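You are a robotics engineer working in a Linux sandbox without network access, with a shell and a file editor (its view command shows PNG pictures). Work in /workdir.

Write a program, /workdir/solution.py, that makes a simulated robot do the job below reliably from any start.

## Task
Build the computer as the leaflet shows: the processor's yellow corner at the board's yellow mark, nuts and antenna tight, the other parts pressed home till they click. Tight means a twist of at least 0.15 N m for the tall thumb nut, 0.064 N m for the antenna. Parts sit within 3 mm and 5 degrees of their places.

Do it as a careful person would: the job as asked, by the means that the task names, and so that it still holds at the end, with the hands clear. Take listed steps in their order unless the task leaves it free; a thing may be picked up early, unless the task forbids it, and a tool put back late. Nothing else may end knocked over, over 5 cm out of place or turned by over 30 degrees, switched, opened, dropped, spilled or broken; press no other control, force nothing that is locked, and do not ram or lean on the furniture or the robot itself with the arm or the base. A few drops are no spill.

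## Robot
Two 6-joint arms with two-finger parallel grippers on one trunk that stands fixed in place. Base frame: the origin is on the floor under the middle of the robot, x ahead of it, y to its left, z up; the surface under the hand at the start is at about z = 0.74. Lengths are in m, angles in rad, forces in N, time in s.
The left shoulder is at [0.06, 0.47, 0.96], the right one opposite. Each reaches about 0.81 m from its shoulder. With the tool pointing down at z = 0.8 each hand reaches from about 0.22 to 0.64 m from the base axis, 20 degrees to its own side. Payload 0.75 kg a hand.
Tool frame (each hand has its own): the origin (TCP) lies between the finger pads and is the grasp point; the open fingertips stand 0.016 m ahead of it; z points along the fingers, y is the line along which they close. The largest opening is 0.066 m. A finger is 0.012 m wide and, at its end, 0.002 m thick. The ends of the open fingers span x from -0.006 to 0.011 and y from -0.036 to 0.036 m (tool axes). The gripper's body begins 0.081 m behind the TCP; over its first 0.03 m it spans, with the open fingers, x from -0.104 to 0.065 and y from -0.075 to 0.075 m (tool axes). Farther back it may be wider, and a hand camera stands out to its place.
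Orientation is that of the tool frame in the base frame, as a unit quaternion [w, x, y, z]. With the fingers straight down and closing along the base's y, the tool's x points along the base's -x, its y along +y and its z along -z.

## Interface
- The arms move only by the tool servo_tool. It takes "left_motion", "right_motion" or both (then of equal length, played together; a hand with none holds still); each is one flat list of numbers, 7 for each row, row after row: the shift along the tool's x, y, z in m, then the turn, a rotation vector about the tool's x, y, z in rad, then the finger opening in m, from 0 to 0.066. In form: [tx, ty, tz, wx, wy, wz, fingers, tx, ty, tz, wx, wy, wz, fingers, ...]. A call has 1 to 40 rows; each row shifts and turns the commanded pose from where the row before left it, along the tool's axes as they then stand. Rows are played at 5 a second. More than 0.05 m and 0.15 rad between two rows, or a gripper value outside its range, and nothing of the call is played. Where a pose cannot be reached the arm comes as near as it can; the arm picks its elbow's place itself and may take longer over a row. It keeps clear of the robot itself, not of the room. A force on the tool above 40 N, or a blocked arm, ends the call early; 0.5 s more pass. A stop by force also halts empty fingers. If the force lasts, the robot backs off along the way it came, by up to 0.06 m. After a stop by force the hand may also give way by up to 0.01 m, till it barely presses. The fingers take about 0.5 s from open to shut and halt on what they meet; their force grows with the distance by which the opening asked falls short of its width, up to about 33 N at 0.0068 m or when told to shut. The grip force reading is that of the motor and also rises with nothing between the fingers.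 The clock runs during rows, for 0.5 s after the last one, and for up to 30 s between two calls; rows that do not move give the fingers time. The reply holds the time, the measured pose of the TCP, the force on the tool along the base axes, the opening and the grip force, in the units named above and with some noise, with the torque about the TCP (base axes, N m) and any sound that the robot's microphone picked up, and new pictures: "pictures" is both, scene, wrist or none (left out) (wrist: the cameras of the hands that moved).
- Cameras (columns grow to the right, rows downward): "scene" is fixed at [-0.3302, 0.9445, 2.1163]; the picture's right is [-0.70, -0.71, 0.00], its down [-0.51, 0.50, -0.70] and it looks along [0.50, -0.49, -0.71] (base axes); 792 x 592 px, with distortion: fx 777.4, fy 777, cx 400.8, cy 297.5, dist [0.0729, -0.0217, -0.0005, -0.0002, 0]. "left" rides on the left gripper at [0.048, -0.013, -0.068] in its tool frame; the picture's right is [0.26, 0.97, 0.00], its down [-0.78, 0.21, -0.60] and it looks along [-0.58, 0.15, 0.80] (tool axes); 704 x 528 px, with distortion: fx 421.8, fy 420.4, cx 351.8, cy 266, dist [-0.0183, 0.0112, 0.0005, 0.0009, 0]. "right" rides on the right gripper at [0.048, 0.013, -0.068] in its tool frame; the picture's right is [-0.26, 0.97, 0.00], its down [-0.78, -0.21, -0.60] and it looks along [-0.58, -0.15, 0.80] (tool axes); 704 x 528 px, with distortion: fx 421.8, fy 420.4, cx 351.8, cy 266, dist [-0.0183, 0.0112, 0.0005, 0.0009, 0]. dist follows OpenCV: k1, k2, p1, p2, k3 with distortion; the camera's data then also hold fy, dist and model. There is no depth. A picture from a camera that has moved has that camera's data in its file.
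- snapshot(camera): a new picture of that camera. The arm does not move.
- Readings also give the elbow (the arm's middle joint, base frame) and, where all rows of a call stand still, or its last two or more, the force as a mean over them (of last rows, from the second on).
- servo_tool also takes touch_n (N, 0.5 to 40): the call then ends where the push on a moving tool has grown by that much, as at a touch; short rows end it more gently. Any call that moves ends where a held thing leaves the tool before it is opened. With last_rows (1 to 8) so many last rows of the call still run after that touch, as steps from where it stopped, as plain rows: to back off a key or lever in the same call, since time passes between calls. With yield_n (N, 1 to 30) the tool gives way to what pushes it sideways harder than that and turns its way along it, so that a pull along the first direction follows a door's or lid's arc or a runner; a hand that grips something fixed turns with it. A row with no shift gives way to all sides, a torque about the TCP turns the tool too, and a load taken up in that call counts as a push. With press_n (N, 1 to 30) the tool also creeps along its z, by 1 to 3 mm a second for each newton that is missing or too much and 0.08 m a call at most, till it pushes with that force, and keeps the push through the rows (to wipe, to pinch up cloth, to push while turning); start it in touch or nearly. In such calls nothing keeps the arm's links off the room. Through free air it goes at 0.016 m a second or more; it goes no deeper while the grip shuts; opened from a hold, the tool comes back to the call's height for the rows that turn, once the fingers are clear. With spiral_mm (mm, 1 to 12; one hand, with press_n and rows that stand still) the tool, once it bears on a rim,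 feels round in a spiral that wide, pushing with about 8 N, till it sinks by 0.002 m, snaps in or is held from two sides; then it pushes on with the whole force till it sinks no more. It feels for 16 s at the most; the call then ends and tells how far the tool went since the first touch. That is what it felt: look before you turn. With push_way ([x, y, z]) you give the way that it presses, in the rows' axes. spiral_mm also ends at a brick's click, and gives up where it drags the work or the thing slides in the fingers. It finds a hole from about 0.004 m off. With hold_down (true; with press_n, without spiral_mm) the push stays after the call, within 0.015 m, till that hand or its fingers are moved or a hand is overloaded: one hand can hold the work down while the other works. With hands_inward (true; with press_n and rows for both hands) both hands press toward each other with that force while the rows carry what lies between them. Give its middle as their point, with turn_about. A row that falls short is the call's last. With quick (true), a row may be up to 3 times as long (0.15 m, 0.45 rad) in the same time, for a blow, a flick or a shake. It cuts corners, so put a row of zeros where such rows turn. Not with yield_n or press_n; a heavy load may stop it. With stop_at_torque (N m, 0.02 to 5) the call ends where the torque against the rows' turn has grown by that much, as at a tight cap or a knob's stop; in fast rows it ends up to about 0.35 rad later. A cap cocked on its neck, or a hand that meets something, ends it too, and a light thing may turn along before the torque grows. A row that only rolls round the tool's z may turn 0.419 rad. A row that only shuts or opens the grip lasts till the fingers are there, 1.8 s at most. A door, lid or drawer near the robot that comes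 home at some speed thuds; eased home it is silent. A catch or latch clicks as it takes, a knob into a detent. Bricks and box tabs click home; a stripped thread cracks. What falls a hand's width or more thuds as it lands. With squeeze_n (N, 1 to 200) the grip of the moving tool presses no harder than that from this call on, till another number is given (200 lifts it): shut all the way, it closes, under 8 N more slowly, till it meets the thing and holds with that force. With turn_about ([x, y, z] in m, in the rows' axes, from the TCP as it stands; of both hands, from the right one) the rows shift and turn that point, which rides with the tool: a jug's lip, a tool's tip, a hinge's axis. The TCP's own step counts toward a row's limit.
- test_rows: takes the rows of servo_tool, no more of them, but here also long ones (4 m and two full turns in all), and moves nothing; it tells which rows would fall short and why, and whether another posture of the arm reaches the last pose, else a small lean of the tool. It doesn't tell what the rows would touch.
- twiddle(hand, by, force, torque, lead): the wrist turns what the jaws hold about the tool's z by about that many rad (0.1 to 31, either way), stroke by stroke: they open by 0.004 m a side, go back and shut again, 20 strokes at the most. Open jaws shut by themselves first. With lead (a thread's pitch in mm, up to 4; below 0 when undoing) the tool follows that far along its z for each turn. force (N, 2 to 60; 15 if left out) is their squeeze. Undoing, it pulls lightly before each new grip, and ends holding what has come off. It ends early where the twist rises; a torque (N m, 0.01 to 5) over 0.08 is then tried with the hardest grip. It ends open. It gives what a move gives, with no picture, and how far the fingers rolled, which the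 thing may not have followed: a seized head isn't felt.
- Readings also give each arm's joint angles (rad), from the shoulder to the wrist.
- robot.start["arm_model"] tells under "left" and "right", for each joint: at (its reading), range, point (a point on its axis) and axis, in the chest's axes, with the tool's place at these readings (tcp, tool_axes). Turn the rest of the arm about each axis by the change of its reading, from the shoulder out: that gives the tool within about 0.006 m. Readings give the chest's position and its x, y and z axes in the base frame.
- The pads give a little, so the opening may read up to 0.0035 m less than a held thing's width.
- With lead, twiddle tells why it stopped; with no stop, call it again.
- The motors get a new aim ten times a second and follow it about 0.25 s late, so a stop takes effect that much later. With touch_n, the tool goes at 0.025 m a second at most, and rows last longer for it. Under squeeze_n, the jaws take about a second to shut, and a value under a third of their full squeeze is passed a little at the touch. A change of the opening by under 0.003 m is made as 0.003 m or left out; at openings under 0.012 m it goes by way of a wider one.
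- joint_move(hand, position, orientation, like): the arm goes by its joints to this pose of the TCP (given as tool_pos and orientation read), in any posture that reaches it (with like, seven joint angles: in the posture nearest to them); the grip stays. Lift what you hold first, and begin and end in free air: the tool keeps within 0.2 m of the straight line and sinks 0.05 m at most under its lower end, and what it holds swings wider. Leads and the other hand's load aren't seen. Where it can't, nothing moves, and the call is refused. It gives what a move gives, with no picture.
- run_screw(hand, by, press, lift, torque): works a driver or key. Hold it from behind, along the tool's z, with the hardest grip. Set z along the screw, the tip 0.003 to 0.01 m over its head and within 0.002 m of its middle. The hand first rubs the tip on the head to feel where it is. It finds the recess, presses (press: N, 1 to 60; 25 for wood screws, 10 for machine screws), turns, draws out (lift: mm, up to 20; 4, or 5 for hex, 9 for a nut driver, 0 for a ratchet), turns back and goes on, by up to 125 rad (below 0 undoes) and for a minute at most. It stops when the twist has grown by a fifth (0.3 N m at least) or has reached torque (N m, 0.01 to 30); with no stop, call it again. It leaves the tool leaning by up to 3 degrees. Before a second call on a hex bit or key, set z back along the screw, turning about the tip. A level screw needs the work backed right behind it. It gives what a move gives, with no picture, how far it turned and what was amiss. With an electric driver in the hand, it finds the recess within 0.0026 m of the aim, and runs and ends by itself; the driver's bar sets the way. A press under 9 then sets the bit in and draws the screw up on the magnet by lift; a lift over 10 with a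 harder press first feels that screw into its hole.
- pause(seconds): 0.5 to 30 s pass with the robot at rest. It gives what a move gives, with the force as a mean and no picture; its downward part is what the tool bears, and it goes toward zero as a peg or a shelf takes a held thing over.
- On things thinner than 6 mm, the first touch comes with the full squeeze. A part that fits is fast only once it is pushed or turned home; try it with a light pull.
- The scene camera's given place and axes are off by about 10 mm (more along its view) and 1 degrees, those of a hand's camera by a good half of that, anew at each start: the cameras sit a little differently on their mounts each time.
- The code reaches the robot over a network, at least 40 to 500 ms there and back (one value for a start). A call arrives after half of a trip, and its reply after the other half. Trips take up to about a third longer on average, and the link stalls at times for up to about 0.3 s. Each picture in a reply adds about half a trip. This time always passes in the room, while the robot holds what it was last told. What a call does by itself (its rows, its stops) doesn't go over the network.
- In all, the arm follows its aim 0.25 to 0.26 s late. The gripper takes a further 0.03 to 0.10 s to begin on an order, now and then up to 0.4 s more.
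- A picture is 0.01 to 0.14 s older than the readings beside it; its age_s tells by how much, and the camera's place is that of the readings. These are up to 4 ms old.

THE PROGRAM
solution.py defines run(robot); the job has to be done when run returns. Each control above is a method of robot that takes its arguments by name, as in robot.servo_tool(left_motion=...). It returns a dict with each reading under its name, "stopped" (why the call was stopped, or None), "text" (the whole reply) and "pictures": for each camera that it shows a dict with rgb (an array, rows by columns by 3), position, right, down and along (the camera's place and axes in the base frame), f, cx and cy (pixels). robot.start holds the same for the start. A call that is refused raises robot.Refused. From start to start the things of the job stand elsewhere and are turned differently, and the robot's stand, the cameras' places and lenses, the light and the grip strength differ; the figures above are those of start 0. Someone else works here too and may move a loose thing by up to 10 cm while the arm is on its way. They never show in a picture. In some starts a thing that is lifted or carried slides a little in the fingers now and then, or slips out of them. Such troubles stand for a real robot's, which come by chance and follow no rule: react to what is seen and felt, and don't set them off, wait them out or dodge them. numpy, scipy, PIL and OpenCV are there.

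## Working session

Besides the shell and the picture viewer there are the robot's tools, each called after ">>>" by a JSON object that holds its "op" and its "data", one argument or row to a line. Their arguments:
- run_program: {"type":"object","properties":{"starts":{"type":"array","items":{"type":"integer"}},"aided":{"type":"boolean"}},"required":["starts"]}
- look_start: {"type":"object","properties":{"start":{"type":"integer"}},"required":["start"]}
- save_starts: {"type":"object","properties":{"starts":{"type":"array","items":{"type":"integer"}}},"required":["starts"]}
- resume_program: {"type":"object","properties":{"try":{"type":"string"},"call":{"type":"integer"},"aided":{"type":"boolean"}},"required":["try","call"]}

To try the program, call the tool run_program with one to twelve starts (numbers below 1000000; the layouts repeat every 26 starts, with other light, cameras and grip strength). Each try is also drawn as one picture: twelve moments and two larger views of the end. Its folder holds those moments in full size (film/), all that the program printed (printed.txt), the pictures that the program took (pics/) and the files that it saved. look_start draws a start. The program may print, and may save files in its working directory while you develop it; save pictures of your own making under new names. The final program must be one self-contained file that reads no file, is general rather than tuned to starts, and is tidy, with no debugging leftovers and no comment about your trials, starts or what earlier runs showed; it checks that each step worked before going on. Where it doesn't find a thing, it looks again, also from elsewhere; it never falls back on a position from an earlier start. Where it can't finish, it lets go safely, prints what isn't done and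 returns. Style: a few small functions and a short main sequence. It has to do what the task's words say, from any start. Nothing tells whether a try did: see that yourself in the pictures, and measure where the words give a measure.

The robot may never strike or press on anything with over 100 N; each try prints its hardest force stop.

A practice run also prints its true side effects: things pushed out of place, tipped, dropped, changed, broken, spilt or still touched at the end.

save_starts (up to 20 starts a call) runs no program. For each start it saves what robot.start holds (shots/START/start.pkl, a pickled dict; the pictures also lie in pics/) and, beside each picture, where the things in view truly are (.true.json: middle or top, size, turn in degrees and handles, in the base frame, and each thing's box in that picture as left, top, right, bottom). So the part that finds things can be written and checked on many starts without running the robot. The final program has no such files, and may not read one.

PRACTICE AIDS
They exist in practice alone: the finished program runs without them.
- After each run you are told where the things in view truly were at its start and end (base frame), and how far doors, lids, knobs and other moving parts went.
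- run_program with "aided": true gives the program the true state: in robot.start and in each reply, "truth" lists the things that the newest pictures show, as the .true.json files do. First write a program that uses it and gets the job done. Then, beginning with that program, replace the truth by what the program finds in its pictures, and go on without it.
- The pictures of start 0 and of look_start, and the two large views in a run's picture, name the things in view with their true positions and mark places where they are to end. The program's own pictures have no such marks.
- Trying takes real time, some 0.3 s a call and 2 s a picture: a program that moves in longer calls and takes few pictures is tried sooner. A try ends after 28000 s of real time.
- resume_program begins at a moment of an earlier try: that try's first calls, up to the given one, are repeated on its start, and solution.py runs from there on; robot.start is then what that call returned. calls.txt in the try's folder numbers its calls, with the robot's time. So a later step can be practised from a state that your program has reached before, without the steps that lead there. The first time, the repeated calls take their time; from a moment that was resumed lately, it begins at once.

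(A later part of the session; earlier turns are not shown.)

>>> {"op": "run_program", "data": {
  "starts": [26,29,50],
  "aided": true
}}

```text
start 26: the program ran to its end; ended at 84 s after 36 calls; force stops 0; side effects: none; picture: runs/025_start26/film.png
truly, at the start (base frame, m): processor middle [0.683, 0.276, 0.759], turned -75.0 degrees; cooler middle [0.758, 0.378, 0.754], turned -78.0 degrees; tall thumb nut middle [0.635, 0.505, 0.76], turned -124.0 degrees; tall thumb nut middle [0.45, 0.477, 0.76], turned -79.0 degrees; cooler fan middle [0.634, 0.353, 0.748], turned -94.0 degrees; red memory stick middle [0.468, 0.359, 0.763], turned -99.0 degrees; white memory stick middle [0.474, 0.396, 0.763], turned -99.0 degrees; white memory stick middle [0.462, 0.321, 0.763], turned -99.0 degrees; red memory stick middle [0.456, 0.284, 0.763], turned -99.0 degrees; graphics card middle [0.71, -0.279, 0.782], turned -95.0 degrees; sound card middle [0.661, -0.275, 0.773], turned -95.0 degrees; teal drive middle [0.565, -0.153, 0.794], turned -90.0 degrees; teal drive middle [0.565, -0.201, 0.794], turned -90.0 degrees; purple heat sink middle [0.535, -0.275, 0.748], turned -128.0 degrees; yellow flash stick middle [0.331, -0.16, 0.77], turned -69.0 degrees; antenna middle [0.352, -0.217, 0.801], turned -69.0 degrees
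truly, at the end (base frame, m): processor middle [0.683, 0.276, 0.759], turned -75.0 degrees; cooler middle [0.758, 0.378, 0.754], turned -78.0 degrees; tall thumb nut middle [0.635, 0.505, 0.76], turned -124.0 degrees; tall thumb nut middle [0.45, 0.477, 0.76], turned -79.0 degrees; cooler fan middle [0.634, 0.353, 0.748], turned -94.0 degrees; red memory stick middle [0.468, 0.359, 0.763], turned -99.0 degrees; white memory stick middle [0.474, 0.396, 0.763], turned -99.0 degrees; white memory stick middle [0.462, 0.321, 0.763], turned -99.0 degrees; red memory stick middle [0.456, 0.284, 0.763], turned -99.0 degrees; graphics card middle [0.71, -0.279, 0.782], turned -95.0 degrees; sound card middle [0.661, -0.275, 0.773], turned -95.0 degrees; teal drive middle [0.565, -0.153, 0.794], turned -90.0 degrees; teal drive middle [0.565, -0.201, 0.794], turned -90.0 degrees; purple heat sink middle [0.535, -0.275, 0.748], turned -128.0 degrees; yellow flash stick middle [0.331, -0.16, 0.77], turned -69.0 degrees; antenna middle [0.352, -0.217, 0.801], turned -69.0 degrees
8/1 9/-0 6/-0 7/-0 9/0 6/1 7/1 6/1 6/1 9/1 9/1 6/0 10/1 7/0 10/0 10/0
calls 36 pictures 15 clock 83.6 cpu 18

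start 29: the program ran to its end; ended at 88 s after 36 calls; force stops 0; side effects: none; picture: runs/025_start29/film.png
truly, at the start (base frame, m): processor middle [0.554, 0.218, 0.759], turned -108.0 degrees; cooler middle [0.77, 0.279, 0.754], turned -56.0 degrees; tall thumb nut middle [0.589, 0.304, 0.76], turned -99.0 degrees; tall thumb nut middle [0.542, 0.294, 0.76], turned -79.0 degrees; cooler fan middle [0.704, 0.435, 0.748], turned -96.0 degrees; red memory stick middle [0.408, 0.284, 0.763], turned -80.0 degrees; white memory stick middle [0.401, 0.322, 0.763], turned -80.0 degrees; white memory stick middle [0.415, 0.247, 0.763], turned -80.0 degrees; red memory stick middle [0.421, 0.21, 0.763], turned -80.0 degrees; graphics card middle [0.658, -0.27, 0.782], turned -77.0 degrees; sound card middle [0.61, -0.281, 0.773], turned -77.0 degrees; teal drive middle [0.497, -0.225, 0.794], turned -96.0 degrees; teal drive middle [0.492, -0.272, 0.794], turned -96.0 degrees; purple heat sink middle [0.511, -0.365, 0.748], turned -80.0 degrees; yellow flash stick middle [0.315, -0.142, 0.77], turned -65.0 degrees; antenna middle [0.34, -0.196, 0.801], turned -65.0 degrees
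truly, at the end (base frame, m): processor middle [0.554, 0.218, 0.759], turned -108.0 degrees; cooler middle [0.77, 0.279, 0.754], turned -56.0 degrees; tall thumb nut middle [0.589, 0.304, 0.76], turned -99.0 degrees; tall thumb nut middle [0.542, 0.294, 0.76], turned -79.0 degrees; cooler fan middle [0.704, 0.435, 0.748], turned -96.0 degrees; red memory stick middle [0.408, 0.284, 0.763], turned -80.0 degrees; white memory stick middle [0.401, 0.322, 0.763], turned -80.0 degrees; white memory stick middle [0.415, 0.247, 0.763], turned -80.0 degrees; red memory stick middle [0.421, 0.21, 0.763], turned -80.0 degrees; graphics card middle [0.658, -0.27, 0.782], turned -77.0 degrees; sound card middle [0.61, -0.281, 0.773], turned -77.0 degrees; teal drive middle [0.497, -0.225, 0.794], turned -96.0 degrees; teal drive middle [0.492, -0.272, 0.794], turned -96.0 degrees; purple heat sink middle [0.511, -0.365, 0.748], turned -80.0 degrees; antenna middle [0.34, -0.196, 0.801], turned -65.0 degrees; memory holder middle [0.411, 0.266, 0.75], turned -80.0 degrees
3/0 3/1 3/-0 2/-0 3/0 1/0 1/0 1/0 2/0 3/0 3/0 3/1 4/0 3/-0 4/1 3/1
calls 36 pictures 15 clock 88.0 cpu 19

start 50: the program ran to its end; ended at 109 s after 46 calls; force stops 0; side effects: none; picture: runs/025_start50/film.png
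truly, at the start (base frame, m): processor middle [0.666, 0.312, 0.759], turned -98.0 degrees; cooler middle [0.777, 0.396, 0.754], turned -56.0 degrees; tall thumb nut middle [0.621, 0.488, 0.76], turned -102.0 degrees; tall thumb nut middle [0.569, 0.545, 0.76], turned -100.0 degrees; cooler fan middle [0.717, 0.536, 0.748], turned -60.0 degrees; red memory stick middle [0.507, 0.413, 0.763], turned -85.0 degrees; white memory stick middle [0.504, 0.451, 0.763], turned -85.0 degrees; white memory stick middle [0.511, 0.376, 0.763], turned -85.0 degrees; red memory stick middle [0.514, 0.338, 0.763], turned -85.0 degrees; graphics card middle [0.635, -0.234, 0.782], turned -88.0 degrees; sound card middle [0.586, -0.235, 0.773], turned -88.0 degrees; teal drive middle [0.499, -0.11, 0.794], turned -90.0 degrees; teal drive middle [0.499, -0.158, 0.794], turned -90.0 degrees; purple heat sink middle [0.382, -0.24, 0.748], turned -119.0 degrees; yellow flash stick middle [0.253, -0.019, 0.77], turned -52.0 degrees; antenna middle [0.289, -0.066, 0.801], turned -52.0 degrees
truly, at the end (base frame, m): processor middle [0.666, 0.312, 0.759], turned -98.0 degrees; cooler middle [0.777, 0.396, 0.754], turned -56.0 degrees; tall thumb nut middle [0.621, 0.488, 0.76], turned -102.0 degrees; tall thumb nut middle [0.569, 0.545, 0.76], turned -100.0 degrees; cooler fan middle [0.717, 0.536, 0.748], turned -60.0 degrees; red memory stick middle [0.507, 0.413, 0.763], turned -85.0 degrees; white memory stick middle [0.504, 0.451, 0.763], turned -85.0 degrees; white memory stick middle [0.511, 0.376, 0.763], turned -85.0 degrees; red memory stick middle [0.514, 0.338, 0.763], turned -85.0 degrees; graphics card middle [0.635, -0.234, 0.782], turned -88.0 degrees; sound card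 middle [0.586, -0.235, 0.773], turned -88.0 degrees; teal drive middle [0.499, -0.11, 0.794], turned -90.0 degrees; teal drive middle [0.499, -0.158, 0.794], turned -90.0 degrees; purple heat sink middle [0.382, -0.24, 0.748], turned -119.0 degrees; yellow flash stick middle [0.253, -0.019, 0.77], turned -52.0 degrees; antenna middle [0.289, -0.066, 0.801], turned -52.0 degrees
5/-0 5/-1 5/-0 5/0 6/-0 5/-0 5/-0 5/-0 5/-0 4/0 4/0 3/-0 4/0 4/-0 4/-0 4/-0
calls 46 pictures 20 clock 108.7 cpu 29
```

```bash
cd /workdir; for d in $(ls -d runs/* | tail -3); do echo $d; grep -v "travel" $d/say.txt | grep -v "recognise.*\[\]" | cut -c1-250 | head -60; done | head -120
```

```text
runs/025_start26
   . fit 0 left left 0.57 426 u 1.5 [-0.3 -1.7  2.3 -0.2  0.6  0. ]
   . fit 3 left left 0.85 399 u 1.0 [-0.1 -0.   0.   0.   0.   0. ]
   . fit 4 right right 0.77 408 u 2.0 [-4.2  6.4  1.9 -0.1 -0.2  0.1]
   . fit 7 right right 0.93 370 u 0.7 [ 0.   0.  -0.1  0.   0.  -0. ]
   . fit 10 left board 0.92 900 u 1.6 [ 1.6  7.2  2.8 -3.5  1.4  0.2]
   . fit 10 left board 0.18 900 u 2.1 [  9.3 -10.2 -17.   -0.8   2.2 -14.8]
   . fit 10 left board 0.1 900 u 1.5 [ 21.  -11.6  -2.3   1.6  -2.9   1.6]
   . recognise board [(np.float64(0.92), 0.66, array([0.616, 0.068]), 0), (np.float64(0.18), 0.5, array([0.6  , 0.036]), -75), (np.float64(0.1), 0.5, array([0.6  , 0.084]), 60)]
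   . fit 10 left board 0.92 900 u 1.6 [ 1.6  7.2  2.8 -3.5  1.4  0.2]
   . fit 12 left board 0.89 900 u 2.6 [ 2.2  0.2  1.2  0.  -0.1  0. ]
   . fit 14 left board 0.91 900 u 2.0 [-0.8 -1.6  0.6 -0.4 -0.   0. ]
   . fit 16 left board 0.93 900 u 1.1 [ 0.1  0.7  0.1 -0.  -0.  -0.1]
   . fit 18 left board 0.83 900 u 1.5 [-2.8 -0.7 -1.1 -0.   0.   0.1]
   . fit 18 left memory rack 0.92 900 u 2.1 [-6.7 -7.7 -0.8 -0.1 -0.  -8.2]
   . fit 18 left memory rack 0.46 900 u 2.0 [ 6.7  7.7 -0.7  0.1  0.  -8.2]
   . fit 18 left memory rack 0.06 900 u 1.3 [-0.4 -9.4  0.  -0.   0.  -6.3]
   . fit 18 left memory rack 0.27 900 u 4.2 [-25.2  -2.8  -0.4  -0.    0.  -23.1]
   . recognise memory rack [(np.float64(0.92), 0.66, array([0.472, 0.356]), 0), (np.float64(0.46), 0.61, array([0.472, 0.356]), 180), (np.float64(0.06), 0.57, array([0.488, 0.356]), -60), (np.float64(0.27), 0.56, array([0.456, 0.372]), 105)]
   . fit 18 left memory rack 0.92 900 u 2.1 [-6.7 -7.7 -0.8 -0.1 -0.  -8.2]
   . fit 18 left cooler 0.82 170 u 3.1 [  9.7  18.1   0.1  -0.   -0.  -18. ]
   . fit 18 left cooler 0.19 203 u 1.6 [ 0.8 10.7 -0.  -0.  -0.  -8.8]
   . fit 18 left cooler 0.42 196 u 3.6 [  6.4  14.    0.   -0.   -0.  -25.7]
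   . recognise cooler [(np.float64(0.82), 0.69, array([0.76 , 0.372]), 30), (np.float64(0.19), 0.64, array([0.688, 0.292]), 30), (np.float64(0.42), 0.63, array([0.728, 0.372]), 30)]
   . fit 18 left cooler 0.82 170 u 3.1 [  9.7  18.1   0.1  -0.   -0.  -18. ]
   . fit 18 left fan 0.99 76 u 1.5 [-2.9 -3.7 -0.   0.   0.  11.1]
   . fit 18 left fan 0.99 76 u 0.7 [ 2.7 -3.7 -0.  -0.   0.  -3.6]
   . recognise fan [(np.float64(0.99), 0.7, array([0.632, 0.364]), 75), (np.float64(0.99), 0.68, array([0.632, 0.364]), 0)]
   . fit 18 left fan 0.99 76 u 1.5 [-2.9 -3.7 -0.   0.   0.  11.1]
   . fit 18 left processor stand 0.82 157 u 1.9 [ -3.9   4.7   0.    0.    0.  -13.7]
   . fit 18 left processor stand 0.86 160 u 1.9 [  3.8  -4.7   0.   -0.   -0.  -13.7]
   . fit 18 left processor stand 0.8 161 u 0.3 [ 1.8 -2.  -0.   0.  -0.   0.5]
   . fit 18 left processor stand 0.82 158 u 0.3 [-1.8  1.9 -0.  -0.   0.   0.6]
   . recognise processor stand [(np.float64(0.82), 0.71, array([0.679, 0.286]), -150), (np.float64(0.86), 0.71, array([0.679, 0.286]), 30), (np.float64(0.8), 0.7, array([0.686, 0.286]), -75), (np.float64(0.82), 0.7, array([0.686, 0.286]), 105)]
   . fit 18 left processor stand 0.86 160 u 1.9 [  3.8  -4.7   0.   -0.   -0.  -13.7]
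   . fit 18 left thumb nut 0.9 113 u 0.4 [-2.7 -0.8  0.   0.   0.   0.6]
   . recognise thumb nut [(np.float64(0.9), 0.69, array([0.452, 0.484]), 0)]
   . fit 18 left thumb nut 0.9 113 u 0.4 [-2.7 -0.8  0.   0.   0.   0.6]
   . fit 20 left board 0.92 900 u 2.7 [-1.7  2.3 -1.4  0.   0.1  0. ]
   . fit 20 left processor stand 0.91 232 u 0.8 [-0.3 -0.4  0.1  0.  -0.  -0.5]
   . fit 20 left memory rack 0.0 0 u 0.0 [0. 0. 0. 0. 0. 0.]
   . fit 20 left cooler 0.63 302 u 0.8 [-0.4 -0.3 -0.   0.   0.   0.2]
   . fit 20 left thumb nut 0.0 0 u 0.0 [0. 0. 0. 0. 0. 0.]
   . fit 20 left fan 0.85 137 u 0.8 [ 0.1 -0.7 -0.1 -0.   0.  -0. ]
   . fit 20 left thumb nut 0.92 101 u 0.3 [-1.8  0.2  0.   0.   0.  -0.9]
   . fit 20 left thumb nut 0.92 101 u 2.0 [ 2.2 16.1  0.1  0.  -0.  -0.6]
   . recognise thumb nut [(np.float64(0.92), 0.74, array([0.636, 0.512]), 0), (np.float64(0.92), 0.53, array([0.632, 0.496]), 0)]
   . fit 20 left thumb nut 0.92 101 u 0.3 [-1.8  0.2  0.   0.   0.  -0.9]
   . fit 23 right board 0.87 900 u 1.3 [-12.1 -16.8 -11.8  -1.3   3.1  -1.7]
   . fit 23 right processor stand 0.88 195 u 1.2 [ 0.4 -0.8 -0.1 -0.   0.  -0.1]
   . fit 23 right memory rack 0.0 0 u 0.0 [0. 0. 0. 0. 0. 0.]
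   . fit 23 right cooler 0.87 237 u 1.0 [-0.3  0.6  0.2  0.  -0.   0.1]
   . fit 23 right thumb nut 0.0 0 u 0.0 [0. 0. 0. 0. 0. 0.]
   . fit 23 right thumb nut 0.0 0 u 0.0 [0. 0. 0. 0. 0. 0.]
   . fit 23 right fan 1.0 5 u 0.1 [ 0.   0.1  0.   0.  -0.   0. ]
   . fit 25 right board 0.91 900 u 2.0 [ 1.1  0.8  0.   0.1 -0.   0.2]
   . fit 25 right processor stand 0.0 0 u 0.0 [0. 0. 0. 0. 0. 0.]
   . fit 25 right memory rack 0.0 0 u 0.0 [0. 0. 0. 0. 0. 0.]
   . fit 25 right cooler 0.0 0 u 0.0 [0. 0. 0. 0. 0. 0.]
   . fit 25 right thumb nut 0.0 0 u 0.0 [0. 0. 0. 0. 0. 0.]
   . fit 25 right thumb nut 0.0 0 u 0.0 [0. 0. 0. 0. 0. 0.]
runs/025_start29
   . fit 0 left left 0.56 440 u 2.8 [ 6.8 -2.8 -8.2  0.2  0.   0.2]
   . fit 3 left left 0.84 451 u 1.2 [ 0.  -0.1 -0.2 -0.   0.  -0. ]
   . fit 4 right right 0.54 453 u 2.2 [ 1.5 -0.5  6.1  0.4 -0.5 -0.2]
   . fit 7 right right 0.81 450 u 0.5 [-0.   0.   0.1 -0.  -0.  -0. ]
   . fit 10 left board 0.88 900 u 0.7 [ 1.7  1.1 -1.2  0.8 -0.4  5. ]
   . fit 10 left board 0.44 900 u 0.6 [-1.6 -0.9 -1.4 -0.6  0.2  4.9]
   . fit 10 left board 0.43 900 u 2.3 [-68.2   1.2  -2.1  -0.3   0.9  -9.7]
   . recognise board [(np.float64(0.88), 0.58, array([0.584, 0.052]), 0), (np.float64(0.44), 0.52, array([0.584, 0.052]), 180), (np.float64(0.43), 0.5, array([0.52 , 0.036]), -165)]
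   . fit 10 left board 0.88 900 u 0.7 [ 1.7  1.1 -1.2  0.8 -0.4  5. ]
   . fit 12 left board 0.88 900 u 2.1 [-6.1  1.   0.  -0.1  0.1  0.1]
   . fit 14 left board 0.91 900 u 1.3 [ 0.7  0.1 -0.8  0.1  0.   0. ]
   . fit 16 left board 0.9 900 u 1.6 [-0.   0.8  0.4 -0.  -0.   0. ]
   . fit 18 left board 0.86 900 u 1.3 [-2.2 -0.6 -0.3 -0.  -0.  -0. ]
   . fit 18 left memory rack 0.9 900 u 2.5 [-12.8  -3.6  -1.   -0.1  -0.1  -4.2]
   . fit 18 left memory rack 0.47 900 u 5.0 [-38.1   0.3  -0.9  -0.1  -0.1  10.8]
   . fit 18 left memory rack 0.03 572 u 1.0 [-0.1  9.3 -0.   0.   0.   1.1]
   . fit 18 left memory rack 0.37 900 u 3.7 [31.2 -0.5 -0.4  0.   0.  -4.2]
   . recognise memory rack [(np.float64(0.9), 0.62, array([0.424, 0.276]), 15), (np.float64(0.47), 0.56, array([0.488, 0.276]), 0), (np.float64(0.03), 0.53, array([0.776, 0.292]), 150), (np.float64(0.37), 0.53, array([0.472, 0.244]), -165)]
   . fit 18 left memory rack 0.9 900 u 2.5 [-12.8  -3.6  -1.   -0.1  -0.1  -4.2]
   . fit 18 left cooler 0.89 139 u 1.2 [-2.7 -1.3  0.  -0.  -0.  -9.6]
   . fit 18 left cooler 0.25 215 u 1.3 [-7.9 -5.2  0.  -0.  -0.   7.3]
   . fit 18 left cooler 0.08 130 u 1.3 [ 1.9  8.5 -0.   0.   0.  -8. ]
   . fit 18 left cooler 0.11 214 u 1.9 [ -6.3   6.2  -0.   -0.    0.  -13.6]
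   . recognise cooler [(np.float64(0.89), 0.7, array([0.776, 0.292]), 45), (np.float64(0.25), 0.67, array([0.848, 0.076]), 30), (np.float64(0.08), 0.67, array([0.896, 0.14 ]), 0), (np.float64(0.11), 0.65, array([0.896, 0.148]), 75)]
   . fit 18 left cooler 0.89 139 u 1.2 [-2.7 -1.3  0.  -0.  -0.  -9.6]
   . fit 18 left processor stand 0.94 198 u 0.4 [ 2.6 -1.   0.   0.  -0.  -2.3]
   . fit 18 left processor stand 0.87 199 u 2.2 [  1.6   2.2   0.    0.    0.  -17.1]
   . fit 18 left processor stand 0.89 195 u 0.4 [-1.  -2.6  0.  -0.   0.  -2.3]
   . fit 18 left processor stand 0.89 194 u 0.4 [-2.6  1.   0.   0.   0.  -2.3]
   . recognise processor stand [(np.float64(0.94), 0.72, array([0.557, 0.229]), -15), (np.float64(0.87), 0.7, array([0.557, 0.229]), -90), (np.float64(0.89), 0.69, array([0.557, 0.229]), 75), (np.float64(0.89), 0.69, array([0.557, 0.229]), 165)]
   . fit 18 left processor stand 0.94 198 u 0.4 [ 2.6 -1.   0.   0.  -0.  -2.3]
   . fit 18 left thumb nut 0.93 83 u 0.2 [ 0.8  1.4  0.   0.  -0.   0. ]
   . fit 18 left thumb nut 0.92 84 u 0.4 [-2.1  2.4  0.  -0.  -0.   0.1]
   . fit 18 left thumb nut 0.92 84 u 1.7 [13.9 -1.6  0.   0.  -0.   0.1]
   . recognise thumb nut [(np.float64(0.93), 0.71, array([0.592, 0.312]), 0), (np.float64(0.92), 0.68, array([0.548, 0.3  ]), 0), (np.float64(0.92), 0.53, array([0.532, 0.304]), 0)]
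   . fit 18 left thumb nut 0.93 83 u 0.2 [ 0.8  1.4  0.   0.  -0.   0. ]
   . fit 18 left thumb nut 0.92 84 u 0.3 [ 1.8  2.3  0.   0.  -0.   0.1]
   . fit 18 left thumb nut 0.92 84 u 1.8 [-14.1   2.2  -0.   -0.   -0.    0. ]
   . recognise thumb nut [(np.float64(0.92), 0.67, array([0.544, 0.3  ]), 0), (np.float64(0.92), 0.51, array([0.56, 0.3 ]), 0)]
   . fit 18 left thumb nut 0.92 84 u 0.3 [ 1.8  2.3  0.   0.  -0.   0.1]
   . fit 20 left board 0.93 615 u 2.1 [-1.2  1.7 -1.1  0.   0.1  0.1]
   . fit 20 left processor stand 0.89 76 u 0.6 [-0.3 -0.1 -0.  -0.   0.   0.2]
   . fit 20 left memory rack 0.0 0 u 0.0 [0. 0. 0. 0. 0. 0.]
   . fit 20 left cooler 0.76 360 u 1.4 [-0.9  1.  -0.   0.  -0.  -0. ]
   . fit 20 left thumb nut 0.8 94 u 0.4 [-0.1  0.2  0.1  0.   0.  -0.5]
   . fit 20 left thumb nut 0.0 0 u 0.0 [0. 0. 0. 0. 0. 0.]
   . fit 20 left fan 0.78 109 u 0.7 [-0.4 -1.4 -0.1 -0.   0.  -5.2]
   . fit 20 left fan 0.78 109 u 1.2 [-1.5  0.1 -0.1  0.   0.   9.7]
   . recognise fan [(np.float64(0.78), 0.72, array([0.704, 0.444]), 0), (np.float64(0.78), 0.7, array([0.704, 0.444]), 75)]
   . fit 20 left fan 0.78 109 u 0.7 [-0.4 -1.4 -0.1 -0.   0.  -5.2]
   . fit 23 right board 0.86 900 u 3.0 [-7.1  6.5 12.9  3.3  1.1 -0.2]
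   . fit 23 right processor stand 0.0 0 u 0.0 [0. 0. 0. 0. 0. 0.]
   . fit 23 right memory rack 0.0 0 u 0.0 [0. 0. 0. 0. 0. 0.]
   . fit 23 right cooler 0.76 147 u 2.5 [ 1.   0.7  1.7 -0.1 -0.3  0.1]
   . fit 23 right thumb nut 0.0 0 u 0.0 [0. 0. 0. 0. 0. 0.]
   . fit 23 right thumb nut 0.0 0 u 0.0 [0. 0. 0. 0. 0. 0.]
   . fit 23 right fan 0.0 0 u 0.0 [0. 0. 0. 0. 0. 0.]
   . fit 25 right board 0.9 900 u 2.1 [-0.2 -2.6 -1.7 -0.1  0.1 -0.1]
```

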